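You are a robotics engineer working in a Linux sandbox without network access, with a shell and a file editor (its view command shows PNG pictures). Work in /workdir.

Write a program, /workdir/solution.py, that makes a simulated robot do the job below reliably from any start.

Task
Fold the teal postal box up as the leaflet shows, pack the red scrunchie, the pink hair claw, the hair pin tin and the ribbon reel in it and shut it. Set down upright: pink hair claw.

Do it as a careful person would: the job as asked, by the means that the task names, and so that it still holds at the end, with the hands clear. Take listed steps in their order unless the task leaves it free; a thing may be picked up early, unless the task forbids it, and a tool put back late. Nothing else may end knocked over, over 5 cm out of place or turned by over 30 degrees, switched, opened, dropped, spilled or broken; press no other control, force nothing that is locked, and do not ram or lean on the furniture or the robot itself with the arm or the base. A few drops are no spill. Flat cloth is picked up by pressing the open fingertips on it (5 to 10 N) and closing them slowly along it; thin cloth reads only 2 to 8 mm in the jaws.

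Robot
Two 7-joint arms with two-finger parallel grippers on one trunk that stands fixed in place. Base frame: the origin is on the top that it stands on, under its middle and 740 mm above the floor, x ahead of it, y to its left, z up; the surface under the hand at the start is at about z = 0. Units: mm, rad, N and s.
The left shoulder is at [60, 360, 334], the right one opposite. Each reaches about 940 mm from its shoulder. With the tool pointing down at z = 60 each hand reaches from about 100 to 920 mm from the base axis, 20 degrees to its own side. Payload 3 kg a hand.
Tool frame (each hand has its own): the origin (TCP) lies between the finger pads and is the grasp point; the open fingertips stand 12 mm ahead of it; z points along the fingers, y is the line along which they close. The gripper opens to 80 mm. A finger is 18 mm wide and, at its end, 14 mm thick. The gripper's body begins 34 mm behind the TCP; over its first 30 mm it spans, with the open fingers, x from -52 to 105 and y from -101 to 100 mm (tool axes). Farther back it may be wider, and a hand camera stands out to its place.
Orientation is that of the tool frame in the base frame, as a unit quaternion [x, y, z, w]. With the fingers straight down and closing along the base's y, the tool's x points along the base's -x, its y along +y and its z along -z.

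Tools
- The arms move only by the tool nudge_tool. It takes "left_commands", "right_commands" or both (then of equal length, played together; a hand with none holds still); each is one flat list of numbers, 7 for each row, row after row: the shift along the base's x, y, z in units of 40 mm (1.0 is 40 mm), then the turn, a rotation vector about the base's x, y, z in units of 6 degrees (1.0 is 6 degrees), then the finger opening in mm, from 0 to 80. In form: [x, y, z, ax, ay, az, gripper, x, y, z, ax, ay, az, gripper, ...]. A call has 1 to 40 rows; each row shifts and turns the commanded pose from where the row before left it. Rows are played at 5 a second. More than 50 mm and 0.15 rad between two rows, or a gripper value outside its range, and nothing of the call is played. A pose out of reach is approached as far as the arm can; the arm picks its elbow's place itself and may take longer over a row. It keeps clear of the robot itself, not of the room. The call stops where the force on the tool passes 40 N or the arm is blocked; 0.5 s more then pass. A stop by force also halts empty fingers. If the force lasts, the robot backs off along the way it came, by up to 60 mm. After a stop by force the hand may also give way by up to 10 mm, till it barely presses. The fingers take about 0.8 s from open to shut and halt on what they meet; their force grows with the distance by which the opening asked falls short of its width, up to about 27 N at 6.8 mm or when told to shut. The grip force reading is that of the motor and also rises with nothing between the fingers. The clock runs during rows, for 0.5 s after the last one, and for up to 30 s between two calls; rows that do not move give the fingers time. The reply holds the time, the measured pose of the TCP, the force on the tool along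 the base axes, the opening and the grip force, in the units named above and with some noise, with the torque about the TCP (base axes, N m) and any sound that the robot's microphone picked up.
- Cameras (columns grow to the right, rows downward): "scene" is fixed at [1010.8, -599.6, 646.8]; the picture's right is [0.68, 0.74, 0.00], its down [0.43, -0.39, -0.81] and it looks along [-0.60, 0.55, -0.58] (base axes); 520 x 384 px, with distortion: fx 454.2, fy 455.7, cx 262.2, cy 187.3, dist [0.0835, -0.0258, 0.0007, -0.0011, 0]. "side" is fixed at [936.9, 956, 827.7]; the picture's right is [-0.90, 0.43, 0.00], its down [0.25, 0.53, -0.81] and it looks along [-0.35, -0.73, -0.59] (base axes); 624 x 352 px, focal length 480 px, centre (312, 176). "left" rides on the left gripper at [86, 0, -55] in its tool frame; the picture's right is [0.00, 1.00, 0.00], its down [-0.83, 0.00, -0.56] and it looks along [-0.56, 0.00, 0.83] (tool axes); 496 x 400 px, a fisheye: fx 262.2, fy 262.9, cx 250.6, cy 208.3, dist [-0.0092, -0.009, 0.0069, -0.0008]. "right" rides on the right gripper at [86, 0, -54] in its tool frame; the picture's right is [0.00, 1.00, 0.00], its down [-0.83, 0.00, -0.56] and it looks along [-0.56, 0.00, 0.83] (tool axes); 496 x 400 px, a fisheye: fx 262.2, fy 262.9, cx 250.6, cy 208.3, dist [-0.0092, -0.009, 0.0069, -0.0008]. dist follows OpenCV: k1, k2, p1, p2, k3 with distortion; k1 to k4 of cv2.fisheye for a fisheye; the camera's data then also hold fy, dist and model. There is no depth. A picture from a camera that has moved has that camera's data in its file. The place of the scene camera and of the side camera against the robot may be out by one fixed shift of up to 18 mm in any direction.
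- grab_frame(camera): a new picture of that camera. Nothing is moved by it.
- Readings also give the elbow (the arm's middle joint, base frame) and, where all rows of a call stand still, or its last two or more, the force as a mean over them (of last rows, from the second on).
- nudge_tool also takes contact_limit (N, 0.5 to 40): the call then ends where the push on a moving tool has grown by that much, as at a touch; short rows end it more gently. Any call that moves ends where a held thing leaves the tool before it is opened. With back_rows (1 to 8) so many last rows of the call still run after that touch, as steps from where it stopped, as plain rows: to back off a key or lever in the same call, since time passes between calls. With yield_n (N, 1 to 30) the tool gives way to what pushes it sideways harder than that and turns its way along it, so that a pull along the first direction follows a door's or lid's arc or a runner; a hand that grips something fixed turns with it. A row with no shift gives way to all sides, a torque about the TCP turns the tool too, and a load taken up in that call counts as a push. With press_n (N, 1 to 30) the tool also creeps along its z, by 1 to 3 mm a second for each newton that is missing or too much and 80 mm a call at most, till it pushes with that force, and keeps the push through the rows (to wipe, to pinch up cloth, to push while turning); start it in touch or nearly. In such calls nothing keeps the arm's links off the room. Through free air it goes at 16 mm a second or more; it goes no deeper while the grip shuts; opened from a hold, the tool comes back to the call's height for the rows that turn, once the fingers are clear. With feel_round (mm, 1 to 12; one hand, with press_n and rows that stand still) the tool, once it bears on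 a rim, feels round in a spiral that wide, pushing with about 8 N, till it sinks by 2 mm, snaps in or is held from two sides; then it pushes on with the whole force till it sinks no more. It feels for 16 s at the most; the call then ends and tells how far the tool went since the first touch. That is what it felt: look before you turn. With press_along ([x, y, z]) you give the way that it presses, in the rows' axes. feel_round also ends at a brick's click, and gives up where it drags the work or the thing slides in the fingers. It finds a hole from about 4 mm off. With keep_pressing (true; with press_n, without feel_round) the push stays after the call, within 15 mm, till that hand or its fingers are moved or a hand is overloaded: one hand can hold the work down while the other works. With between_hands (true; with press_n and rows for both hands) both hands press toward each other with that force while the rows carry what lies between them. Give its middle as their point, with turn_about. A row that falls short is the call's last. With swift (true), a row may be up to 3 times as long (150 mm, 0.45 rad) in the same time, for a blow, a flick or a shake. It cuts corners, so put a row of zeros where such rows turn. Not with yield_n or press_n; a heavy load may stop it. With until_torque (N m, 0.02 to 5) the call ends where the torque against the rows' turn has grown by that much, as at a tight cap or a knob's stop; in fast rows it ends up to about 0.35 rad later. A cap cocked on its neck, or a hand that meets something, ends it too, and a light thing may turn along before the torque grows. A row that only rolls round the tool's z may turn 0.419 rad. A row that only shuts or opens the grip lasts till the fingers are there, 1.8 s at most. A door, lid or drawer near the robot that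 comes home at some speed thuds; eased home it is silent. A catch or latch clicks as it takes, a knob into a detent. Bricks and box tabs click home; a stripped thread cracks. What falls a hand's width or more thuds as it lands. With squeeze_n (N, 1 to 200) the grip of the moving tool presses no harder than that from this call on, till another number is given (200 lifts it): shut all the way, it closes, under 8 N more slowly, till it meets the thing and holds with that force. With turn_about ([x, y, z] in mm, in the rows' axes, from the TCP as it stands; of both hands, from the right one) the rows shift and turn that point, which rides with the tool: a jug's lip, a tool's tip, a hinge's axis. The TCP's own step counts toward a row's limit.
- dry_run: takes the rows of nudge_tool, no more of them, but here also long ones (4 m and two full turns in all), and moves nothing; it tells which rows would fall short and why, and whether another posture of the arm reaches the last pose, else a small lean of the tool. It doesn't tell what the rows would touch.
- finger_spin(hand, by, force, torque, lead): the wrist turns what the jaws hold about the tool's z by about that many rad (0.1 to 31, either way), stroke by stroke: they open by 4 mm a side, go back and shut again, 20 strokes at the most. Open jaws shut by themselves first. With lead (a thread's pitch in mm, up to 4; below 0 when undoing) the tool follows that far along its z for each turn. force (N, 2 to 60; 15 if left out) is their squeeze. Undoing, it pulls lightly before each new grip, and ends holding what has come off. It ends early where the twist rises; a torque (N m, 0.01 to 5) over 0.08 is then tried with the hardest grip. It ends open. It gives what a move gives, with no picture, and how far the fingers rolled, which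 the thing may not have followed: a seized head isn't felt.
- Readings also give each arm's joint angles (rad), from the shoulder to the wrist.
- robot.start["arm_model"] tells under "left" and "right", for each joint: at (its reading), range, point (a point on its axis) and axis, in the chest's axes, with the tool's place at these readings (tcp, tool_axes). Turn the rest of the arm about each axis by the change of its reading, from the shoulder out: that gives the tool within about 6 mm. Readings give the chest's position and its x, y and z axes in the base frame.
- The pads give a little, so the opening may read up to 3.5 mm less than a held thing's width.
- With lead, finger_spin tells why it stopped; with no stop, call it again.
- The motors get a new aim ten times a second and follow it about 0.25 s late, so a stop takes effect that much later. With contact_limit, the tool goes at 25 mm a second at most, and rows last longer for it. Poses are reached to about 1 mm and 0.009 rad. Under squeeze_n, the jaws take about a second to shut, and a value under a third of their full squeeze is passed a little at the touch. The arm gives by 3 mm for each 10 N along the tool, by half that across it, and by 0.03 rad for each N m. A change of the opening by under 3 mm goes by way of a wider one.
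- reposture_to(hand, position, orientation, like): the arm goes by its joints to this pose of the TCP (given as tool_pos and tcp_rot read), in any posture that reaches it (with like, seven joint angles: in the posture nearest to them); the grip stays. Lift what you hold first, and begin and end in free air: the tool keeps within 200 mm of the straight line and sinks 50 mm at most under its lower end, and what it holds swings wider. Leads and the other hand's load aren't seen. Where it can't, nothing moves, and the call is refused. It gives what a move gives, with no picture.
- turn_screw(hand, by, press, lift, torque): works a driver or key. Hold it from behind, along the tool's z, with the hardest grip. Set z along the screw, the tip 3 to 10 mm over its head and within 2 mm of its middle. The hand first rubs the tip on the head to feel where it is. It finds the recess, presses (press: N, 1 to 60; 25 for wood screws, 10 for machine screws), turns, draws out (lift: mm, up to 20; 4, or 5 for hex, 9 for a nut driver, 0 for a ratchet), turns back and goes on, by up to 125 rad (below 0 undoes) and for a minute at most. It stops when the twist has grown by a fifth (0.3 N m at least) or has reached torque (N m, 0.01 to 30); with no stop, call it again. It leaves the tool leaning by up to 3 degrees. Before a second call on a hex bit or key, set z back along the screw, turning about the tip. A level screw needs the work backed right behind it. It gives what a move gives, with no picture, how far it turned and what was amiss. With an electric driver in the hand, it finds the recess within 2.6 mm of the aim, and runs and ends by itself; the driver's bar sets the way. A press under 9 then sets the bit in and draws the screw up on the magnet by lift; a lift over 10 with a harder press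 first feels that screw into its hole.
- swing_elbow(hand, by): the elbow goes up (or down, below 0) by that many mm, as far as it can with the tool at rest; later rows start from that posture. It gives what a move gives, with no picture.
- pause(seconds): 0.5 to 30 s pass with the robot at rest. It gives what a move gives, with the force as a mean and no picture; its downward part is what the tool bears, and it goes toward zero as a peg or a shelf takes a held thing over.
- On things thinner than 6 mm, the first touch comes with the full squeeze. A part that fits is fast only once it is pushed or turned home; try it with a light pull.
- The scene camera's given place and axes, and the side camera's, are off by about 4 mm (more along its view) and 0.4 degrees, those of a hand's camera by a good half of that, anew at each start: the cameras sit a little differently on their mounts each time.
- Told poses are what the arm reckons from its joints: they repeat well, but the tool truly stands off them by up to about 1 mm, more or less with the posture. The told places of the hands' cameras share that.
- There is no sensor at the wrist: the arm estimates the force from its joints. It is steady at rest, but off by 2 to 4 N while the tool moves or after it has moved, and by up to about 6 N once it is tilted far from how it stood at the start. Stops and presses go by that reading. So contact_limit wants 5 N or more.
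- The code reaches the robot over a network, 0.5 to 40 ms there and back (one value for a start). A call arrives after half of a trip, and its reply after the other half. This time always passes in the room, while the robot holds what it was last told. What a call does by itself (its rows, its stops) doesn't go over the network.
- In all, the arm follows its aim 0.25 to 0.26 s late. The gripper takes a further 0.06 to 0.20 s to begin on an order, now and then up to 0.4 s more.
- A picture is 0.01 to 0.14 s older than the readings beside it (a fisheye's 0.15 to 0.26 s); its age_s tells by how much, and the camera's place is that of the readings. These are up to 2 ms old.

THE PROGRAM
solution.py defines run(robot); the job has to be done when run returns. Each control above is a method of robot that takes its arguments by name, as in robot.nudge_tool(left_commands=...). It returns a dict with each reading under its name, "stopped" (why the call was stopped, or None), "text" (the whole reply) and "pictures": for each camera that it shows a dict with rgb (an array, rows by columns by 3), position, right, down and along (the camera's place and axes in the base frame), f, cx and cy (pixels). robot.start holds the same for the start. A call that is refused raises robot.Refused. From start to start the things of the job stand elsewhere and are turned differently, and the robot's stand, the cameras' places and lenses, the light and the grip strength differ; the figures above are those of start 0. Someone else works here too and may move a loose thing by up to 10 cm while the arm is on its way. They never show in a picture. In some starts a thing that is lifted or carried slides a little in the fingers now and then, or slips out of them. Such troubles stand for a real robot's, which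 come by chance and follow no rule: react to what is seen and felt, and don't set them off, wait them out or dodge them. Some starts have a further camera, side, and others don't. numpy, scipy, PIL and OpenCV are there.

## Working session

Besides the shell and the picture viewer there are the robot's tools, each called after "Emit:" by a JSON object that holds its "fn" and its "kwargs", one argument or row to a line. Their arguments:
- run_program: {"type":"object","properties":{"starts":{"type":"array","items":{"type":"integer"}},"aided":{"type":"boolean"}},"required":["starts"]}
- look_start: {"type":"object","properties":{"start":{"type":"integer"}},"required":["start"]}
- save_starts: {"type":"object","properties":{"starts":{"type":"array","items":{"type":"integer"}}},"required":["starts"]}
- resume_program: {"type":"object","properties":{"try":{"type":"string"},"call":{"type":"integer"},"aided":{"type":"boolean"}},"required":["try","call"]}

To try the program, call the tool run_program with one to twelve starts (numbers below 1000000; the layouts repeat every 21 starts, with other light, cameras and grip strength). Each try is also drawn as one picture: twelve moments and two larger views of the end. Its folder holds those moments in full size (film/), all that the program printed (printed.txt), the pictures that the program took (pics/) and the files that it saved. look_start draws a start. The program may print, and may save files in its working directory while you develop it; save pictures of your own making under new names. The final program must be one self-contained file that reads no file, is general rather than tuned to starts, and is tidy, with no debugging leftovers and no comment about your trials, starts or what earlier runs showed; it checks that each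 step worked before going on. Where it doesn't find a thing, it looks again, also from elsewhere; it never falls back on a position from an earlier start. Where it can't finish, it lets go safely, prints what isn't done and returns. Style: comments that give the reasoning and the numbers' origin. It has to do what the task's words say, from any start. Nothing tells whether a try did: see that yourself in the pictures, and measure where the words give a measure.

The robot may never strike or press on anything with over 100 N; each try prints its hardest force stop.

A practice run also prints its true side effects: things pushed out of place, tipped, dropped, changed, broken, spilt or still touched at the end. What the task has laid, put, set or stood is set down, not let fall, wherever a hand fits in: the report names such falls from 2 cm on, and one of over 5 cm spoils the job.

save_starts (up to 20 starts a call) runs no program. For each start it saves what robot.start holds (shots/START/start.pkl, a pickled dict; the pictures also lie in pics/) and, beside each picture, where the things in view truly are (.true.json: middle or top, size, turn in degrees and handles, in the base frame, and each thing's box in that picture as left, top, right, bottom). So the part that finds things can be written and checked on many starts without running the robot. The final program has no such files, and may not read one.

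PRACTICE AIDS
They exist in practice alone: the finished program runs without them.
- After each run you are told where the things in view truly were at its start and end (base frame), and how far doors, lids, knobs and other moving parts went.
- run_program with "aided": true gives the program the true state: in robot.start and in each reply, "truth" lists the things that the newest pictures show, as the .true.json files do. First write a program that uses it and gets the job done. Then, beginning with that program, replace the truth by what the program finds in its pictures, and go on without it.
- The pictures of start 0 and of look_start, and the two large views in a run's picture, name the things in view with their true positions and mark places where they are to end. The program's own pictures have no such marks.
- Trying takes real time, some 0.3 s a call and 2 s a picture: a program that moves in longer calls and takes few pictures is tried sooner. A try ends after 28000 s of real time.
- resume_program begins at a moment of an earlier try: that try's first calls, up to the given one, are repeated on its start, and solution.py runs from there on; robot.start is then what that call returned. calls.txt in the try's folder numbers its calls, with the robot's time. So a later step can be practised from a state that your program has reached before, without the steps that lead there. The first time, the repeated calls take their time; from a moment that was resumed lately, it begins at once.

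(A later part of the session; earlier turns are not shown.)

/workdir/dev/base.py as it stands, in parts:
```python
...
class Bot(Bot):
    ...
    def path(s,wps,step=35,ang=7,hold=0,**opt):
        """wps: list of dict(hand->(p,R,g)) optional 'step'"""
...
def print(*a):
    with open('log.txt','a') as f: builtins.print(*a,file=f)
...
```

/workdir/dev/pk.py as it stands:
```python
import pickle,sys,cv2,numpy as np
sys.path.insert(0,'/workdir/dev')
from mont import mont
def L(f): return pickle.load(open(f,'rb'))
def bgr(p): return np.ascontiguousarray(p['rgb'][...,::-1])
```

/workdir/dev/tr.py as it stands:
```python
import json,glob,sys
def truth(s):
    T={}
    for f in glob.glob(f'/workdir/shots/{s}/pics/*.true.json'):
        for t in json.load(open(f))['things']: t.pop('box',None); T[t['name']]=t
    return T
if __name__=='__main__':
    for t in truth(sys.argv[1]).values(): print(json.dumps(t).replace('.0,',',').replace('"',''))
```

```bash
cd /workdir; dev/log
```

```text
#6 t269 held box 534 -16 3.5 LS89 RS89 LFE90 RFE90 LBE77 RBE77 FW90 WT82 IW97 |F 55 212 6.5 f 3 2 16 g79 |K -140 255 86.0 f -0 -1 -0 g0
#12 t276 edge 0.6 box 534 -16 3.2  |F 54 212 6.5 f 7 3 16 g79 |K -137 217 0.6 f -16 1 2 g0
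#13 t278 SLIP box 534 -17 2.5 LW7 |F 51 212 6.5 f 3 2 16 g79 |K -117 216 29.7 f -1 -0 -0 g0
#17 t283 edge 0.6 box 534 -17 2.5 LW6 |F 52 212 6.4 f 4 3 17 g79 |K -136 215 0.7 f -18 2 4 g0
#18 t285 lift box 535 -17 2.3 LW52 |F 51 212 6.5 f 6 2 16 g79 |K -121 215 29.5 f -9 1 1 g0
#22 t292 bent box 532 -17 2.1 LW23 |F 51 212 6.3 f 1 1 18 g79 |K -73 272 15.0 f -0 -2 -0 g0
#23 t304 free box 532 -17 2.1  |F 50 213 6.3 f 1 1 18 g79 |K -110 272 73.1 f -0 -2 -0 g0
#30 t319 held box 532 -17 2.1  |F -44 223 6.3 f -5 -5 21 g80 |K 140 255 84.2 f -0 -2 -0 g0
#36 t327 edge 0.4 box 529 -15 1.9 RW3 |F -45 222 6.2 f -9 -4 18 g80 |K 136 228 3.4 f 15 0 -1 g0
#37 t329 SLIP box 529 -14 2.1 RW17 |F -44 223 6.3 f -9 -2 19 g80 |K 115 225 29.9 f 1 -1 -0 g0
#41 t334 edge 0.4 box 529 -14 2.1 RW25 |F -45 222 6.3 f -9 -2 19 g80 |K 133 226 6.3 f 14 -2 4 g0
#42 t336 lift box 529 -14 2.3 RW74 |F -44 223 6.3 f -10 -1 19 g80 |K 108 226 29.2 f 5 -2 -2 g0
#46 t343 bent box 530 -14 2.2 RW156 |F -44 223 6.3 f -8 0 19 g80 |K 69 270 15.1 f -3 1 7 g0
#47 t356 free box 530 -14 2.2 RW93 |F -44 223 6.3 f -7 0 20 g80 |K 105 271 74.5 f -2 -1 -1 g0
#54 t371 held box 531 -13 2.2  |F 10 222 4.6 f -8 -3 22 g80 |K -12 379 84.0 f -1 0 -1 g0
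#60 t377 edge 0.7 box 534 -16 3.0  |F 12 223 4.5 f -7 -6 22 g80 |K -8 379 1.7 f 1 16 1 g0
#61 t379 lift box 534 -16 2.6 FL50 |F 11 223 4.5 f -5 -8 23 g80 |K -11 364 32.7 f -2 11 8 g0
#65 t384 edge 0.7 box 534 -16 2.8 FL24 |F 11 223 4.6 f -2 -6 21 g80 |K -11 376 3.0 f -4 14 7 g0
#66 t386 lift box 534 -15 2.6 FL76 |F 11 223 4.6 f -2 -6 21 g80 |K -12 349 27.8 f -1 3 1 g0
#70 t393 bent box 534 -15 2.6 FL128 |F 11 223 4.6 f -1 -4 18 g80 |K -43 320 23.4 f -0 2 2 g0
#71 t406 free box 534 -15 2.6 FL76 |F 11 223 4.6 f -0 -3 18 g80 |K -43 354 72.1 f 1 -1 1 g0
```

```bash
cd /workdir && ls && cat src/00_core.py && cat dev/mk dev/log dev/head.py
```

```text
__pycache__
dev
log.txt
pics
runs
shots
solution.py
src
start0
tmp
import cv2
import numpy as np
from scipy import ndimage
from scipy.optimize import least_squares
from scipy.spatial.transform import Rotation

HANDS = ("left", "right")
UP = np.array([0.0, 0.0, 1.0])
FINGERS_DOWN = np.diag([-1.0, 1.0, -1.0])
TIP_AHEAD, FINGER_WIDTH, FINGER_THICK, MAX_OPENING = 12.0, 18.0, 14.0, 80.0


class Unfinished(Exception):
    """A step did not work and cannot be mended."""


def unit(v):
    v = np.asarray(v, float)
    return v / np.linalg.norm(v)


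def turn(axis, degrees):
    return Rotation.from_rotvec(unit(axis) * np.radians(degrees)).as_matrix()


def sin(degrees):
    return np.sin(np.radians(degrees))


def cos(degrees):
    return np.cos(np.radians(degrees))


def bearing(v):
    return float(np.degrees(np.arctan2(v[1], v[0])))


def wrap(degrees, period=360.0):
    return (degrees + period / 2) % period - period / 2


class Pose:
    """A hand's aim: TCP, spin about the vertical, lean and finger opening.

    Spin 0 has the camera toward the robot. It is never wrapped, so blending two poses turns the wrist the way
    that its last joint allows. The lean is a level vector, in degrees, toward where the wrist tips.
    """

    def __init__(self, tcp, spin, lean=(0, 0), opening=0.0):
        self.tcp = np.array(tcp, float)
        self.spin = float(spin)
        self.lean = np.array(lean[:2], float)
        self.opening = float(opening)
        tip = Rotation.from_rotvec(np.radians([-self.lean[1], self.lean[0], 0]))
        self.axes = tip.as_matrix() @ turn(UP, self.spin) @ FINGERS_DOWN

    @staticmethod
    def from_axes(tcp, axes, near_spin, opening):
        back = -axes[:, 2]
        level = np.hypot(back[0], back[1])
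        lean = back[:2] / max(level, 1e-9) * np.degrees(np.arctan2(level, back[2]))
        rest = Pose(tcp, 0, lean).axes.T @ axes
        return Pose(tcp, near_spin + wrap(-bearing(rest[:, 0]) - near_spin), lean, opening)

    def but(self, shift=(0, 0, 0), z=None, opening=None):
        tcp = self.tcp + shift
        tcp[2] = tcp[2] if z is None else z
        return Pose(tcp, self.spin, self.lean, self.opening if opening is None else opening)

    def blend(self, other, t):
        return Pose(self.tcp + t * (other.tcp - self.tcp), self.spin + t * (other.spin - self.spin),
                    self.lean + t * (other.lean - self.lean), other.opening)

    def tip_corners(self):
        side = self.opening / 2 + FINGER_THICK
        corners = [(x * FINGER_WIDTH / 2, y * side, TIP_AHEAD) for x in (-1, 1) for y in (-1, 1)]
        return self.tcp + np.array(corners) @ self.axes.T

    def tips_at(self, z):
        """The same pose with the lowest corner of the fingertips at this height."""
        return self.but(UP * (z - self.tip_corners()[:, 2].min()))


class Arms:
    """Plays poses as rows of nudge_tool and keeps the commanded poses, on which the rows build."""

    def __init__(self, robot):
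        self.robot = robot
        self.reading = robot.start
        self.aim = {}
        for hand in HANDS:
            self.aim[hand] = Pose((0, 0, 0), 0, opening=np.clip(self.reading[hand + "_grip_width"], 0, MAX_OPENING))
            self.aim[hand] = self.measured(hand)

    def measured(self, hand):
        axes = Rotation.from_quat(self.reading[hand + "_tcp_rot"]).as_matrix()
        # The three joints that stand about upright tell on which of its turns the wrist is; the arms are mirrored.
        joints = np.degrees(self.reading[hand + "_joint angles"]) * (1 if hand == "right" else -1)
        return Pose.from_axes(self.reading[hand + "_tool_pos"], axes, joints[0] + joints[2] - joints[6],
                              self.aim[hand].opening)

    def force(self, hand):
        return np.array(self.reading[hand + "_force"])

    def width(self, hand):
        return self.reading[hand + "_grip_width"]

    def play(self, paths, step=35.0, settle=0, free=False, **options):
        """Moves each hand through its poses (lists of equal length). Returns whether it got to the end."""
        rows = {hand: [self.aim[hand]] for hand in paths}
        for goals in zip(*paths.values()):
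            legs = [(rows[hand][-1], goal) for hand, goal in zip(paths, goals)]
            # 8 degrees a row stay under the 0.15 rad that a row may turn.
            count = max(max(np.linalg.norm(b.tcp - a.tcp) / step,
                            np.hypot(b.spin - a.spin, np.linalg.norm(b.lean - a.lean)) / 7.0, 1) for a, b in legs)
            count = int(np.ceil(count - 1e-6))
            for hand, (a, b) in zip(paths, legs):
                rows[hand] += [a.blend(b, (i + 1) / count) for i in range(count)]
        for poses in rows.values():
            poses += poses[-1:] * settle
        for first in range(0, len(poses) - 1, 40):
            commands = {}
            for hand in paths:
                part = rows[hand][first:first + 41]
                commands[hand + "_commands"] = [
                    float(x) for a, b in zip(part, part[1:])
                    for x in (*(b.tcp - a.tcp) / 40,
                              *Rotation.from_matrix(b.axes @ a.axes.T).as_rotvec(degrees=True) / 6, b.opening)]
            self.reading = self.robot.nudge_tool(**commands, **options)
            # A row that falls short ends the call too, but only the text tells of it.
            stopped = self.reading["stopped"] or "out of reach" in self.reading["text"]
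            for hand in paths:
                self.aim[hand] = rows[hand][first:first + 41][-1]
                if stopped or free or "press_n" in options:
                    self.aim[hand] = self.measured(hand)
            if stopped:
                return False
        return True

    def move(self, hand, *poses, **options):
        return self.play({hand: poses}, **options)

    def press(self, hand, force, along=-UP, rows=5, **options):
        return self.move(hand, self.aim[hand], settle=rows - 1, press_n=force,
                         press_along=[float(x) for x in along], **options)
cd /workdir; cat src/00_core.py dev/fold1.py dev/shim.py dev/head.py - > solution.py; python3 -m py_compile solution.py
cat $(ls -d /workdir/runs/* | tail -1)/log.txt

def _loc(self): self.box=true_frame(self.robot.T)
Job.locate=_loc
def run(robot):
    job=Job(Spy(robot)); job.locate(); a=job.arms; box=job.box; F,K=box.front,box.back
```

```bash
cd /workdir && cat dev/fold1.py dev/shim.py
```

```text
class BoxFrame:
    def __init__(self, centre, to_lid):
        self.origin = np.array([centre[0], centre[1], 0.0])
        self.v = unit([to_lid[0], to_lid[1], 0])
        self.mirror = 1 if self.v[1] > 0 else -1
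        self.u = self.mirror * np.cross(self.v, UP)
        self.axes = np.column_stack([self.u, self.v, UP])
        self.front, self.back = ("right", "left")[::self.mirror]
    def way(self, d): return np.asarray(d, float) @ self.axes.T
    def place(self, p): return self.origin + self.way(p)
    def local(self, p): return (np.asarray(p, float) - self.origin) @ self.axes
    def pose(self, point, spin=0, lean=(0, 0), opening=0, lead=None):
        """point: the middle of the fingertips with z their lowest corner; with lead, the corner leading that way"""
        pose = Pose((0, 0, 0), bearing(self.u) + self.mirror * spin, self.way([*lean, 0]), opening)
        corners = pose.tip_corners()
        if lead is None:
            at = np.r_[corners.mean(0)[:2], corners[:, 2].min()]
        else:
            reach = corners @ self.way(lead)
            at = corners[reach > reach.max() - 0.5].mean(0)
        return pose.but(self.place(point) - at)

class Job:
    def __init__(self, robot):
        self.robot = robot; self.arms = Arms(robot)
    def hover(self, height=85, **goals):
        a = self.arms
        high = lambda p: p.tips_at(max(height, p.tip_corners()[:,2].min()))
        if not a.play({h: [high(a.aim[h]), high(g)] for h, g in goals.items()}, free=True, settle=1):
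            for h, g in goals.items(): a.move(h, high(g), free=True, settle=1)
    def hold(self, hand, pose, force=18, brace=(0,0,0)):
        a = self.arms
        a.move(hand, pose.tips_at(15), pose.tips_at(5.5))
        a.press(hand, 7, rows=4); a.move(hand, a.aim[hand], a.aim[hand], a.aim[hand], a.aim[hand].but(self.box.way(brace)), step=2, press_n=force, press_along=[0,0,-1])
    def lift_edge(self, hand, hinge, out, length, spin, final=45, push=17):
        a, box = self.arms, self.box
        out = np.array(out, float); hinge = np.array(hinge, float)
        start = box.pose(hinge + out * (length + 4), spin, lead=-out)
        ray = lambda t: box.way(out * cos(t) + UP * sin(t))
        a.move(hand, start.tips_at(25), start.tips_at(3), free=True)
        a.press(hand, 7, rows=3)
        table = max(a.aim[hand].tip_corners()[:, 2].min(), -1.5)
        a.move(hand, a.aim[hand].but(UP * 6), free=True)
        for attempt in range(3):
            a.move(hand, start.tips_at(table + 0.5), step=12); idle = a.force(hand)
            a.press(hand, 9, -ray(0), rows=4)
            a.press(hand, push, -ray(0), rows=4); note(self,'edge %.1f'%table)
            first = a.aim[hand]
            a.move(hand, *[first.but(length * (ray(t) - ray(0))) for t in np.linspace(0, final, 8)[1:]], settle=1, press_n=push, press_along=list(-ray(15)))
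            held = (a.force(hand) - idle) @ ray(0) > 3; note(self,'lift' if held else 'SLIP')
            a.move(hand, start.tips_at(30), step=15, free=True)
            if held and attempt: return
    def arc(self, hinge, out, length, angles, spin, lean=(0,0), bite=10, gap=0):
        out = np.array(out, float); poses = []
        for t in angles:
            along, normal = out * cos(t) + UP * sin(t), out * sin(t) - UP * cos(t)
            shaft = -self.box.pose((0,0,0),spin,lean).axes[:,2] @ self.box.axes
            shaft = unit(out*(shaft@out)+UP*shaft[2])
            p = np.array(hinge) + along * length + normal * 1.5 - bite * (shaft if shaft@normal < 0 else along) + out * gap
            poses.append(self.box.pose(p, spin, lean, lead=-out-0.3*UP))
        return poses
    def raise_side(self, side):
        a, box = self.arms, self.box
        hand, holder = (box.front, box.back)[::side]
        spin = 180 * side
        hold = box.pose((-80, 0, 0), -90, (0, 25), 80) if side > 0 else box.pose((64, -30, 0), 180, (0, 0), 80)
        v = -15 if side > 0 else 10
        self.hover(**{hand: box.pose((155 * side, v, 0), spin), holder: hold})
        self.hold(holder, hold, 20, (-4 * (side < 0), 0, 0)); note(self,'held')
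        out = np.array([side, 0, 0.]); lead = -out - 0.3 * UP
        self.lift_edge(hand, (91.6 * side, v, 1.5), out, 49.7, spin)
        hinge = np.array([91.6 * side, -80 * side, 1.5]); lean = (0, -10 * side)
        spin = 160 * side
        a.move(hand, box.pose(hinge + out * 55 + UP * 20, spin, lean, lead=lead), free=True)
        a.move(hand, box.pose(hinge + out * 54 + UP * 7, spin, lean, lead=lead), *self.arc(hinge, out, 49.7, np.linspace(20, 140, 17), spin, lean), step=12)
        a.press(hand, 12, box.way(-out * 0.6 - UP * 0.8)); self.robot.pause(seconds=10); note(self,'bent')
        back = self.arc(hinge, out, 49.7, [120, 100, 80, 68], spin, lean)
        a.move(hand, *back, back[-1].tips_at(70), step=20, free=True); note(self,'free')
        self.locate()
    def sides(self):
        box = self.box; F, K = box.front, box.back
        self.raise_side(1)
        self.hover(**{F: box.pose((100, -100, 0), 180)})
        self.hover(**{K: box.pose((-130, 100, 0), -180)})
        self.raise_side(-1)
    def ear(self, hand, side, end, final=148):
        a, box = self.arms, self.box
        hinge = np.array([93 * side, 93.3 * end, 22])
        def at(t, opening):
            along = np.array([-side * sin(t), end * cos(t), 0])
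            return box.pose(hinge + along * 46, -end * side * (90 - t), opening=opening)
        astride = at(18, 70).but(box.way([18 * side, 0, 0]))
        self.hover(**{hand: astride}, height=68)
        a.move(hand, astride, astride.but(opening=26), at(18, 26), at(18, 0), step=20)
        a.move(hand, *[at(t, 0) for t in np.linspace(18, final, 20)[1:]], settle=5)
        a.move(hand, *[at(t, 0) for t in np.linspace(final, 85, 10)[1:]], at(85, 30), at(85, 30).tips_at(68), free=True); note(self,'free')
        self.locate()
    def ears(self):
        box = self.box; F, K = box.front, box.back
        hold = box.pose((0, 190, 0), -90, (0, 0), 80)
        self.hover(**{K: hold}); self.hover(**{F: box.pose((93, -139, 0), 72)})
        self.hold(K, hold, 16)
        for side in (1, -1): self.ear(F, side, -1)
        box=self.box
        hold = box.pose((0, -175, 0), 90, (0, 0), 80)
        self.hover(**{F: hold}); self.hover(**{K: box.pose((93, 139, 0), -72)})
        self.hold(F, hold, 16)
        for side in (1, -1): self.ear(K, side, 1)
    def jaw(self, v, z, lean, opening):
        box = self.box; pose = box.pose((0, 0, 0), 180, (0, -lean), opening)
        inner = pose.tip_corners().mean(0) + box.way([0, cos(lean), sin(lean)]) * opening / 2
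        return pose.but(box.place((51, v, z)) - inner)
    def front(self):
        a, box = self.arms, self.box; F, K = box.front, box.back
        self.hover(**{F: box.pose((51, -220, 0), 180)})
        hold = box.pose((-8, 72, 0), 0, (0, 0), 80); self.hover(**{K: hold}); self.hold(K, hold, 20, (-2, -2, 0))
        self.lift_edge(F, (51, -149, 1.5), (0, -1, 0), 53.5, 180, 50, 15); self.locate()
        sweep = [(-221, 1.5, 0, 0), (-211.5, 3, 0, 0), (-206.5, 14, 0, 0), (-198.5, 32, 0, 0), (-180, 50, 0, 0), (-160, 60, 0, 0), (-135, 66, 0, 20), (-122, 67, 5, 35), (-110, 68, 10, 50), (-88, 67, 20, 60)]
        a.move(F, *[self.jaw(*p) for p in sweep], step=12); note(self,'sweep')
        self.roll()
    def roll(self):
        a, box = self.arms, self.box; F, K = box.front, box.back
        a.move(F, *[self.jaw(*p) for p in [(-70, 68, 25, 52), (-52, 68, 28, 56), (-55, 65, 27, 54)]], step=6); note(self,'up')
        self.square()
        a.move(F, *[self.jaw(*p) for p in [(-54.5, 58, 22, 50), (-56, 46, 15, 46.5), (-58, 35, 5, 42.5), (-63, 24, 0, 37)]], step=5, settle=1); note(self,'roll')
        a.move(K, a.aim[K].but(UP * 8, opening=70), a.aim[K].but(opening=70).tips_at(66), step=8, free=True)
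        hold = box.pose((0, 75, 0), -90, opening=70)
        self.hover(**{K: hold}, height=60); self.hold(K, hold, 15); note(self,'held')
        a.move(F, *[self.jaw(*p) for p in [(-71, 16, 0, 29), (-79, 14, 0, 21)]], step=4, settle=1); note(self,'roll')
        self.seat()
    def seat(self):
        a, box = self.arms, self.box; F, K = box.front, box.back
        a.move(F, self.jaw(-93.2, 13, 0, 0), settle=3); tab(self,'shut')
        a.move(F, a.measured(F).but(opening=26), settle=1)
        a.press(F, 20); a.press(F, 30); tab(self,'30')
        for k in range(3):
            a.move(F, *[a.aim[F].but(opening=g) for g in np.repeat([22, 18, 14, 10, 6, 2, 14, 14][4 * (k > 0):], 3)], press_n=30, press_along=[0,0,-1]); tab(self,'cycle')
        a.move(F, a.aim[F].but(UP*8), free=True); self.locate(); box = self.box
        self.hover(**{K: a.aim[K].but(box.v * 100)}, height=62)
        a.move(F, a.aim[F].but(opening=0), settle=2)
        a.move(F, a.aim[F].but(-box.v * 80), step=15); note(self,'dragged')
        a.move(F, a.aim[F].but(opening=30), a.aim[F].but(opening=30).tips_at(75), free=True); note(self,'open'); self.locate()
    def square(self):
        a, box = self.arms, self.box; F, K = box.front, box.back
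        ears = box.pose((0, 102, 56), -90, opening=80)
        self.hover(**{K: ears}, height=66)
        a.move(K, ears, ears.tips_at(53), step=10, settle=1)
        a.press(K, 12)
        on = a.aim[K]
        a.move(K, *[on.but(-UP * 1.3 * i, opening=80 - 4 * i) for i in range(1, 5)], settle=1); note(self,'in')
        a.press(K, 14); note(self,'square')
    def fold_up(self, hand, hinge, out, length, spin, lean, final, dwell=10):
        a, box = self.arms, self.box
        hinge = np.array(hinge, float); out = np.array(out, float); lead = -out - 0.3 * UP
        a.move(hand, box.pose(hinge + out * (length + 5) + UP * 20, spin, lean, lead=lead), free=True)
        path = [box.pose(hinge + out * (length + 5) + UP * 3, spin, lean, lead=lead), *self.arc(hinge, out, length, np.linspace(20, final, 17), spin, lean)]
        a.move(hand, *[p.tips_at(max(3, p.tip_corners()[:, 2].min())) for p in path], step=12, settle=2)
        if dwell: self.robot.pause(seconds=dwell)
        note(self,'bent')
        back = self.arc(hinge, out, length, np.linspace(final, 0.5 * final, 5)[1:], spin, lean)
        a.move(hand, *back, back[-1].tips_at(70), step=20, free=True); note(self,'free')
        self.locate()
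    def wings(self, sides=(-1,1)):
        a, box = self.arms, self.box; F, K = box.front, box.back
        for side in sides:
            box = self.box
            hold = self.holder(-45, 222, 0, 22) if side > 0 else self.holder(55, 212, 140, 22)
            self.hover(**{K: box.pose((140 * side, 255, 0), -180)}); self.hover(**{F: hold.but(-box.v * 100)}); self.hover(**{F: hold}, height=65)
            self.hold(F, hold, 20, (-4 * (side < 0), 0, 0)); note(self,'held')
            self.lift_edge(K, (87.2 * side, 223 + 5 * side, 1.5), (side, 0, 0), 41.3, -180)
            self.fold_up(K, (87.2 * side, 288, 1.5), (side, 0, 0), 41.3, -180, (6 + 6 * side, 10), 163)
            self.hover(**{F: hold.but(-box.v * 150)}, height=65)
    def flap(self):
        a, box = self.arms, self.box; F, K = box.front, box.back
        hold = box.pose((10, 222, 0), 90, (0, -10), 80)
        self.hover(**{K: box.pose((-10, 380, 0), -90)}); self.hover(**{F: hold.but(-box.v * 100)}); self.hover(**{F: hold})
        self.hold(F, hold, 20); note(self,'held')
        self.lift_edge(K, (-10, 328.6, 1.5), (0, 1, 0), 41, -90)
        self.fold_up(K, (-40, 328.6, 1.5), (0, 1, 0), 41, -90, (0, 20), 130)
    def holder(self, u, v, spin, tilt):
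        return self.box.pose((u, v, 0), spin, (-tilt * cos(spin), -tilt * sin(spin)), 80)

import builtins, pickle, time
np.set_printoptions(precision=1, suppress=True, linewidth=200)
NAMES=['left side','right side','left front ear','right front ear','left back ear','right back ear','front wall','wall top','inner wall','back wall','lid','left lid wing','right lid wing','lid flap']
SHORT=['LS','RS','LFE','RFE','LBE','RBE','FW','WT','IW','BW','LID','LW','RW','FL']
def log(*a):
    with open('log.txt','a') as f: builtins.print(*a,file=f)
class Spy:
    def __init__(s,r):
        s.r=r; s.T={}; s.start=r.start; s.Refused=r.Refused; s.n=0; s.last={}; s.hist=[]; s.strict=True; s.fake=type(r).__name__=='Fake'; s.take(r.start)
    def take(s,d):
        for t in d.get('truth') or []: s.T[t['name'].replace('teal postal box ','')]=t
        if d.get('stopped'): log('  STOP',s.n,d['stopped'].replace('(the readings are from after the stop)','').replace('; the commanded pose is now the measured one',''))
        for l in d.get('text','').split('\n'):
            if s.n and l.strip() and not l.startswith(('t:','left_','right_','chest','stopped in','played all','taken','stops so far','left joints','right joints')) and 'pics/' not in l: log('  TXT',s.n,l[:260])
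        if 'left_tool_pos' in d and not s.fake:
            s.hist.append((s.n,{k:v for k,v in d.items() if k not in('pictures','truth')})); pickle.dump(s.hist,open('hist.pkl','wb'))
        return d
    def __getattr__(s,k):
        f=getattr(s.r,k)
        def g(*a,**kw):
            s.n+=1; d=s.take(f(*a,**kw))
            if 'limit' in str(d.get('stopped')) and 'contact_limit' not in kw and s.strict: raise SystemExit
            return d
        return g
def true_frame(T):
    B=T['teal postal box']; c=np.array(B['centre']); y=np.radians(B['yaw'])
    P=[(0,0,*c[:2])]+[(u,v,*T[n]['pivot'][:2]) for n,u,v in(('left side',-91.6,0),('right side',91.6,0),('front wall',0,-96.5),('back wall',0,96.6)) if n in T and np.hypot(*(np.array(T[n]['pivot'])-c-turn(UP,B['yaw'])@[u,v,0])[:2])<2.5]
    P=np.array(P); a=P[:,0]+1j*P[:,1]; w=P[:,2]+1j*P[:,3]
    r=np.sum((w-w.mean())*np.conj(a-a.mean()))+3300*np.exp(1j*y); r/=abs(r); o=w.mean()-r*a.mean()
    return BoxFrame((o.real,o.imag),(-r.imag,r.real))
def note(job,tag='',full=False):
    s=job.robot
    if s.fake: s.r.mark(tag); return
    d=job.arms.reading; txt=''; fr=getattr(job,'box',None)
    if 'teal postal box' in s.T:
        fr=true_frame(s.T); A={k:s.T[n]['now'] for k,n in zip(SHORT,NAMES) if n in s.T}
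        txt="box %.0f %.0f %.1f"%(*fr.origin[:2],bearing(fr.u))+(' TILT%d'%s.T['teal postal box']['tilt'] if s.T['teal postal box']['tilt'] else '')+' '+' '.join('%s%.0f'%(k,v) for k,v in A.items() if full or abs(v-s.last.get(k,0))>0.9)
        for k,v in A.items():
            if abs(v-s.last.get(k,0))>0.9: s.last[k]=v
    if fr is not None:
        for k,h in(('F',fr.front),('K',fr.back)):
            txt+=' |%s %.0f %.0f %.1f f %.0f %.0f %.0f g%.0f'%(k,*fr.local(job.arms.measured(h).tip_corners().mean(0)),*job.arms.force(h)@fr.axes,job.arms.width(h))
    log('#%d t%.0f'%(s.n,d['t']),tag,txt)
def snap(job,*cams):
    for c in cams:
        d=job.robot.grab_frame(camera=c)
        if not job.robot.fake: pickle.dump((d['pictures'][c],dict(job.robot.T)),open('s%03d_%s.pkl'%(job.robot.n,c),'wb'))
def tab(job,tag=''):
    if job.robot.fake: return
    T=job.robot.T; f,w,i=[T[n]['now'] for n in('front wall','wall top','inner wall')]; d=lambda a:np.array([-cos(a),sin(a)])
    p=np.array([-96.5,1.5])+49*d(f)+6.8*d(f+w)+50.2*d(f+w+i); h=job.box.front; fr=true_frame(T)
    log('#%d'%job.robot.n,tag,'FW%.1f WT%.1f IW%.1f tab %.1f %.1f'%(f,w,i,*p),'|F %.1f %.1f %.1f f %.0f %.0f %.0f g%.1f %.0fN'%(*fr.local(job.arms.measured(h).tip_corners().mean(0)),*job.arms.force(h)@fr.axes,job.arms.width(h),job.arms.reading[h+'_grasp_force']))
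```

```bash
cd /workdir && dev/log | cut -c1-260; ls runs | tail -5; ls runs/047_start4 runs/047_start4/film; cat dev/show.py; cat dev/preview.py | head -80
```

```text
#6 t269 held box 534 -16 3.5 LS89 RS89 LFE90 RFE90 LBE77 RBE77 FW90 WT82 IW97 |F 55 212 6.5 f 3 2 16 g79 |K -140 255 86.0 f -0 -1 -0 g0
#12 t276 edge 0.6 box 534 -16 3.2  |F 54 212 6.5 f 7 3 16 g79 |K -137 217 0.6 f -16 1 2 g0
#13 t278 SLIP box 534 -17 2.5 LW7 |F 51 212 6.5 f 3 2 16 g79 |K -117 216 29.7 f -1 -0 -0 g0
#17 t283 edge 0.6 box 534 -17 2.5 LW6 |F 52 212 6.4 f 4 3 17 g79 |K -136 215 0.7 f -18 2 4 g0
#18 t285 lift box 535 -17 2.3 LW52 |F 51 212 6.5 f 6 2 16 g79 |K -121 215 29.5 f -9 1 1 g0
#22 t292 bent box 532 -17 2.1 LW23 |F 51 212 6.3 f 1 1 18 g79 |K -73 272 15.0 f -0 -2 -0 g0
#23 t304 free box 532 -17 2.1  |F 50 213 6.3 f 1 1 18 g79 |K -110 272 73.1 f -0 -2 -0 g0
#30 t319 held box 532 -17 2.1  |F -44 223 6.3 f -5 -5 21 g80 |K 140 255 84.2 f -0 -2 -0 g0
#36 t327 edge 0.4 box 529 -15 1.9 RW3 |F -45 222 6.2 f -9 -4 18 g80 |K 136 228 3.4 f 15 0 -1 g0
#37 t329 SLIP box 529 -14 2.1 RW17 |F -44 223 6.3 f -9 -2 19 g80 |K 115 225 29.9 f 1 -1 -0 g0
#41 t334 edge 0.4 box 529 -14 2.1 RW25 |F -45 222 6.3 f -9 -2 19 g80 |K 133 226 6.3 f 14 -2 4 g0
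#42 t336 lift box 529 -14 2.3 RW74 |F -44 223 6.3 f -10 -1 19 g80 |K 108 226 29.2 f 5 -2 -2 g0
#46 t343 bent box 530 -14 2.2 RW156 |F -44 223 6.3 f -8 0 19 g80 |K 69 270 15.1 f -3 1 7 g0
#47 t356 free box 530 -14 2.2 RW93 |F -44 223 6.3 f -7 0 20 g80 |K 105 271 74.5 f -2 -1 -1 g0
#54 t371 held box 531 -13 2.2  |F 10 222 4.6 f -8 -3 22 g80 |K -12 379 84.0 f -1 0 -1 g0
#60 t377 edge 0.7 box 534 -16 3.0  |F 12 223 4.5 f -7 -6 22 g80 |K -8 379 1.7 f 1 16 1 g0
#61 t379 lift box 534 -16 2.6 FL50 |F 11 223 4.5 f -5 -8 23 g80 |K -11 364 32.7 f -2 11 8 g0
#65 t384 edge 0.7 box 534 -16 2.8 FL24 |F 11 223 4.6 f -2 -6 21 g80 |K -11 376 3.0 f -4 14 7 g0
#66 t386 lift box 534 -15 2.6 FL76 |F 11 223 4.6 f -2 -6 21 g80 |K -12 349 27.8 f -1 3 1 g0
#70 t393 bent box 534 -15 2.6 FL128 |F 11 223 4.6 f -1 -4 18 g80 |K -43 320 23.4 f -0 2 2 g0
#71 t406 free box 534 -15 2.6 FL76 |F 11 223 4.6 f -0 -3 18 g80 |K -43 354 72.1 f 1 -1 1 g0
043_start4
044_start4
045_start4
046_start2
047_start4
runs/047_start4:
calls.txt
film
film.png
hist.pkl
log.txt
pics
printed.txt
s072_scene.pkl
solution.py

runs/047_start4/film:
00_199s.png
01_210s.png
02_238s.png
03_252s.png
04_266s.png
05_281s.png
06_319s.png
07_336s.png
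08_356s.png
09_376s.png
10_406s.png
11_406s.png
import sys,glob; sys.path.insert(0,'/workdir/dev')
from pk import *; import cv2,numpy as np
# show.py [run] scale cols pattern... (pkl snaps or film frames)
a=sys.argv[1:]; run=sorted(glob.glob('/workdir/runs/%s*'%('' if a[0]=='-' else a[0])))[-1]; sc=float(a[1]); cols=int(a[2]); ims=[]
for p in a[3:]:
    crop=None
    if ':' in p: p,c=p.split(':'); crop=[int(x) for x in c.split(',')]
    for f in sorted(glob.glob(f'{run}/{p}')):
        im=np.ascontiguousarray(L(f)[0]['rgb'][:,:,::-1]) if f.endswith('pkl') else cv2.imread(f)
        if crop: im=im[crop[1]:crop[3],crop[0]:crop[2]]
        im=cv2.resize(im,None,fx=sc,fy=sc,interpolation=cv2.INTER_CUBIC if sc>1 else cv2.INTER_AREA); cv2.putText(im,f.split('/')[-1][:-4],(3,12),0,0.45,(0,255,255),1); ims.append(im)
h=max(i.shape[0] for i in ims); w=max(i.shape[1] for i in ims); out=np.zeros((h*-(-len(ims)//cols),w*min(cols,len(ims)),3),np.uint8)
for k,i in enumerate(ims): out[k//cols*h:k//cols*h+i.shape[0],k%cols*w:k%cols*w+i.shape[1]]=i
cv2.imwrite('/workdir/tmp/a.png',out); print(out.shape)
import sys,copy; sys.path.insert(0,'/workdir/dev')
from pk import *; from tr import truth; from kin import *
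class Fake:
    class Refused(Exception): pass
    def __init__(s,start,box=None,leaf='keep',verbose=True):
        s.start=L(f'/workdir/shots/{start}/start.pkl'); T={}
        for k in range(start%21,40,21): T.update(truth(k))
        s.T=[t for n,t in T.items() if 'pivot' not in t]; s.box=T['teal postal box']
        if box: s.box['centre']=[box[0],box[1],2]; s.box['yaw']=box[2]
        lf=T.get('box leaflet',dict(centre=[190,50],yaw=92)); s.leaf=(lf['centre'],lf['yaw']) if leaf=='keep' else leaf
        s.start['truth']=s.T; s.k={h:Kin(s.start,h) for h in('left','right')}
        s.q={h:s.k[h].q0.copy() for h in s.k}; s.c={h:s.k[h].fk(s.q[h])[:2] for h in s.k}; s.g={h:80 for h in s.k}
        s.B={h:Body(s.k[h],s.q[h],80) for h in s.k}; s.m={}; s.t=0; s.out=[]; s.verbose=verbose; s.f={h:[0,0,0] for h in s.k}
    def low(s,k,v): s.m[k]=min(s.m.get(k,1e9),v)
    def read(s):
        d=dict(stopped=None,text='',t=s.t,truth=s.T,pictures=s.start['pictures'])
        for h in s.k: d.update({h+'_tool_pos':s.c[h][0],h+'_tcp_rot':Rotation.from_matrix(s.c[h][1]).as_quat(),h+'_force':s.f[h],h+'_grip_width':s.g[h],h+'_joint angles':s.q[h],h+'_grasp_force':10,h+'_wrist_torque':[0,0,0]})
        return d
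    def nudge_tool(s,**kw):
        C={h:np.reshape(kw[h+'_commands'],(-1,7)) for h in s.k if h+'_commands' in kw}
        for i in range(len(next(iter(C.values())))):
            s.t+=0.2
            for h,c in C.items():
                r=c[i]; assert np.linalg.norm(r[:3])<=1.25 and np.linalg.norm(r[3:6])*6<8.59 and 0<=r[6]<=80
                s.f[h]=-kw.get('press_n',0)*np.array(kw.get('press_along',[0,0,0]))
                if not np.abs(r[:6]).max()>1e-6 and r[6]==s.g[h]: continue
                s.c[h]=(s.c[h][0]+r[:3]*40,Rotation.from_rotvec(np.radians(r[3:6]*6)).as_matrix()@s.c[h][1]); s.g[h]=r[6]
                s.q[h],e=s.k[h].ik(s.q[h],*s.c[h]); b=s.B[h]=Body(s.k[h],s.q[h],r[6])
                s.low(h[0]+'reach',20-e*5); mg=np.degrees(np.minimum(s.q[h]-s.k[h].rng[:,0],s.k[h].rng[:,1]-s.q[h])); s.low(h[0]+'j%d'%(mg.argmin()+1),mg.min()*2)
                s.low(h[0]+'stretch',(s.q[h][3]-0.47)*40)
                if s.leaf: s.low(h[0]+'leaf',leaflet_sd(b.M,*s.leaf))
                s.low(h[0]+'table',min(b.H[:,2].min(),(b.S[:b.nfore,2]-b.S[:b.nfore,3]).min())*3)
                s.low(h[0]+'pole',(np.hypot(b.M[:,0]+10,b.M[:,1])-b.M[:,3]-45).min()); s.low(h[0]+'self',b.selfd())
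            s.low('arms',min(s.B['left'].sd(s.B['right'].X),s.B['right'].sd(s.B['left'].X)))
        s.t+=0.5
        return s.read()
    def grab_frame(s,camera): return s.read()
    def pause(s,seconds): return s.read()
    def mark(s,tag):
        if tag=='dragged':
            y=np.radians(s.box['yaw']); s.box['centre']=[s.box['centre'][0]+80*np.sin(y),s.box['centre'][1]-80*np.cos(y),2]; s.out=[]
        bad={k:int(v) for k,v in s.m.items() if v<(30 if k=="arms" else 15)}
        if bad: s.out.append('%s@%d %s'%(tag,s.t,' '.join('%s=%d'%x for x in bad.items())))
        s.m={}
if __name__=='__main__':
    ns={}; exec(open('/workdir/solution.py').read(),ns); ns['log']=lambda *a:None
    for a in sys.argv[1:]:
        v=[int(x) for x in a.split(',')]
        f=Fake(v[0],v[1:4],'keep' if len(v)<5 else None if len(v)==5 else (v[4:6],v[6])); ns['run'](f); f.mark('end'); print(a,'t=%d'%f.t,'; '.join(f.out))
```

```bash
cd /workdir && python3 -c "
import sys; sys.path.insert(0,'dev')
from tr import truth
import json
T=truth(4)
for t in (T.values() if isinstance(T,dict) else T): print(json.dumps(t)[:420])
"
```

```text
{"name": "teal postal box", "centre": [526.0, 61.0, 2.0], "size": [183.0, 193.0, 3.0], "yaw": 5.0, "tilt": 0, "foot_top_z": [0.0, 3.0]}
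{"name": "red scrunchie", "centre": [495.0, -223.0, 14.0], "corners": [[470.0, -208.0, 13.0], [478.0, -244.0, 13.0], [520.0, -237.0, 14.0], [509.0, -198.0, 13.0]], "top_z": 26.0, "own_corners": [[517.0, -240.0, 14.0], [516.0, -204.0, 13.0], [472.0, -204.0, 13.0], [471.0, -238.0, 14.0]], "lies_open": 0.73}
{"name": "teal postal box inside", "top": [526.0, 63.0, 3.0], "size": [156.0, 156.0], "yaw": 5.0}
{"name": "pink hair claw", "centre": [491.0, -305.0, 19.0], "size": [45.0, 24.0, 29.0], "yaw": 87.0, "tilt": 0, "foot_top_z": [4.0, 33.0]}
{"name": "hair pin tin", "centre": [401.0, -301.0, 14.0], "size": [46.0, 46.0, 20.0], "yaw": 87.0, "tilt": 0, "foot_top_z": [4.0, 24.0]}
{"name": "ribbon reel", "centre": [405.0, -219.0, 15.0], "size": [46.0, 46.0, 22.0], "yaw": 87.0, "tilt": 0, "foot_top_z": [4.0, 26.0]}
{"name": "teal postal box right side", "centre": [642.0, 71.0, 2.0], "moves": "turns", "axis": [0.08, -1.0, 0.0], "pivot": [618.0, 69.0, 2.0], "now": 0.0, "shut_open": [90.0, 0.0]}
{"name": "teal postal box right back ear", "centre": [632.0, 191.0, 2.0], "handles": [[626.0, 212.0, 2.0]], "moves": "turns", "axis": [1.0, 0.08, 0.0], "pivot": [635.0, 164.0, 2.0], "now": 0.0, "shut_open": [90.0, 0.0]}
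{"name": "teal postal box back wall", "centre": [516.0, 182.0, 2.0], "moves": "turns", "axis": [1.0, 0.08, 0.0], "pivot": [518.0, 157.0, 2.0], "now": -0.0, "shut_open": [90.0, 0.0]}
{"name": "teal postal box right front ear", "centre": [652.0, -51.0, 2.0], "handles": [[650.0, -74.0, 2.0]], "moves": "turns", "axis": [-1.0, -0.08, 0.0], "pivot": [650.0, -22.0, 2.0], "now": -0.0, "shut_open": [90.0, 0.0]}
{"name": "teal postal box front wall", "centre": [536.0, -60.0, 2.0], "moves": "turns", "axis": [-1.0, -0.08, 0.0], "pivot": [534.0, -35.0, 2.0], "now": -0.0, "shut_open": [90.0, 0.0]}
{"name": "order tray", "centre": [448.0, -262.0, 6.0], "size": [170.0, 190.0, 12.0], "yaw": 87.0, "tilt": 0, "foot_top_z": [0.0, 12.0]}
{"name": "teal postal box right lid wing", "centre": [612.0, 310.0, 2.0], "handles": [[625.0, 322.0, 2.0]], "moves": "turns", "axis": [0.08, -1.0, 0.0], "pivot": [594.0, 305.0, 2.0], "now": 0.0, "shut_open": [90.0, 0.0]}
{"name": "teal postal box wall top", "centre": [539.0, -87.0, 2.0], "moves": "turns", "axis": [-1.0, -0.08, 0.0], "pivot": [538.0, -84.0, 2.0], "now": -0.0, "shut_open": [90.0, 0.0]}
{"name": "teal postal box left side", "centre": [411.0, 52.0, 2.0], "moves": "turns", "axis": [-0.08, 1.0, 0.0], "pivot": [435.0, 54.0, 2.0], "now": 0.0, "shut_open": [90.0, 0.0]}
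{"name": "teal postal box lid", "centre": [507.0, 298.0, 2.0], "moves": "turns", "axis": [1.0, 0.08, 0.0], "pivot": [514.0, 206.0, 2.0], "now": 0.0, "shut_open": [90.0, 0.0]}
```

```bash
cd /workdir && python3 dev/show.py 047 1.2 2 'film/11*' 's072*'; cat tmp/t.py | head -50; cat dev/pair.py
```

```text
(480, 1536, 3)
import os; os.environ['OMP_NUM_THREADS']='1'; os.environ['OPENBLAS_NUM_THREADS']='1'
import sys; sys.path.insert(0,'/workdir/dev')
from pair import *
from multiprocessing import Pool
leaf=((190,50),92); boxes=[frame(*eval(x)) for x in sys.argv[2:]]
WING=lambda s:[((s*87,250,22),(4,65,22))]
def score(B,box,W): return min(3*walls(B,box,W)+20,leaflet_sd(B.M,*leaf)+5,2*B.margin,(B.q[3]-0.47)*70,3*B.H[:,2].min())
s=int(sys.argv[1]); sin,cos=ns['sin'],ns['cos']
KO={(v,l,sp):(lambda b,v=v,l=l,sp=sp:[b.pose((140*s,v,0),-180),b.pose((120*s,v,30),-180),b.pose((100*s,292,30),sp,l),b.pose((65*s,292,12),sp,l)]) for v in(215,235,255) for l in((0,10),(12*s,10),(15*s,0)) for sp in (-180,)}
FO=[(-s*u,v,sp,t) for u in(0,15,30,45,60) for v in (190,205,220,235) for sp in range(0,241,20) for t in(-25,-12,0,12,22)]
def f(k): 
    Bs=[body('right',b.pose((k[0],k[1],3),k[2],(-k[3]*cos(k[2]),-k[3]*sin(k[2])),80)) for b in boxes]; out=[]
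    sc=[min(score(B,b,W) for B,b in zip(Bs,boxes)) for W in (SIDES,SIDES+WING(-s))]
    if sc[0]<15: return []
    for o in KO:
        if abs(o[0]-k[1])>abs(cos(k[2]))*47*0.5 or abs(cos(k[2]))<0.4: continue
        c=min(clear(B,x) for B,xs in zip(Bs,KB[o]) for x in xs)
        out+=[(round(min(sc[i],KS[o],c)),round(c),k,o,i) for i in(0,1)]
    return out
KB={o:[[body('left',p) for p in g(b)] for b in boxes] for o,g in KO.items()}; KS={o:min(score(x,b,SIDES) for xs,b in zip(KB[o],boxes) for x in xs) for o in KO}
R=sorted(sum(Pool().map(f,FO),[]),reverse=True)
for i in (0,1): print('side',s,'other up' if i else 'other flat',[r[:4] for r in R if r[4]==i][:4])
import sys; sys.path.insert(0,'/workdir/dev')
from pk import *; from kin import *
ns={}; exec(open('/workdir/src/00_core.py').read()+open('/workdir/dev/fold1.py').read(),ns)
Pose,BoxFrame=ns['Pose'],ns['BoxFrame']
ST=L('/workdir/shots/4/start.pkl'); KN={h:Kin(ST,h) for h in('left','right')}
def frame(x,y,yaw): return BoxFrame((x,y),(-np.sin(np.radians(yaw)),np.cos(np.radians(yaw))))
def body(h,p):
    k=KN[h]; q=k.q0.copy(); p0=Pose(k.t,0)
    for t in np.linspace(0,1,9)[1:]:
        b=p0.blend(p,t); q,e=k.ik(q,b.tcp,b.axes)
    B=Body(k,q,p.opening); B.q=q; B.e=e; B.margin=np.degrees(np.minimum(q-k.rng[:,0],k.rng[:,1]-q)).min(); return B
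def clear(A,B): return min(A.sd(B.X),B.sd(A.X))
def which(A,B):
    d=np.linalg.norm(A.X[:,None,:3]-B.X[:,:3],axis=2)-A.X[:,3:]-B.X[:,3]; i,j=np.unravel_index(d.argmin(),d.shape); return i,j,A.X[i].round(),B.X[j].round()
def walls(B,box,W):
    X=np.vstack([B.H,B.F[B.F[:,2]>12]]); Lc=box.local(X); S=B.S[:B.nfore]
    return min(min(sdbox(Lc,np.array(c),np.array(h),np.eye(3)).min(),(sdbox(box.local(S[:,:3]),np.array(c),np.array(h),np.eye(3))-S[:,3]).min()) for c,h in W)
SIDES=[((s*92,0,26),(2,93,26)) for s in(-1,1)]+[((s*65,100,25),(28,7,25)) for s in(-1,1)]+[((0,-93,26),(92,5,26))]
```

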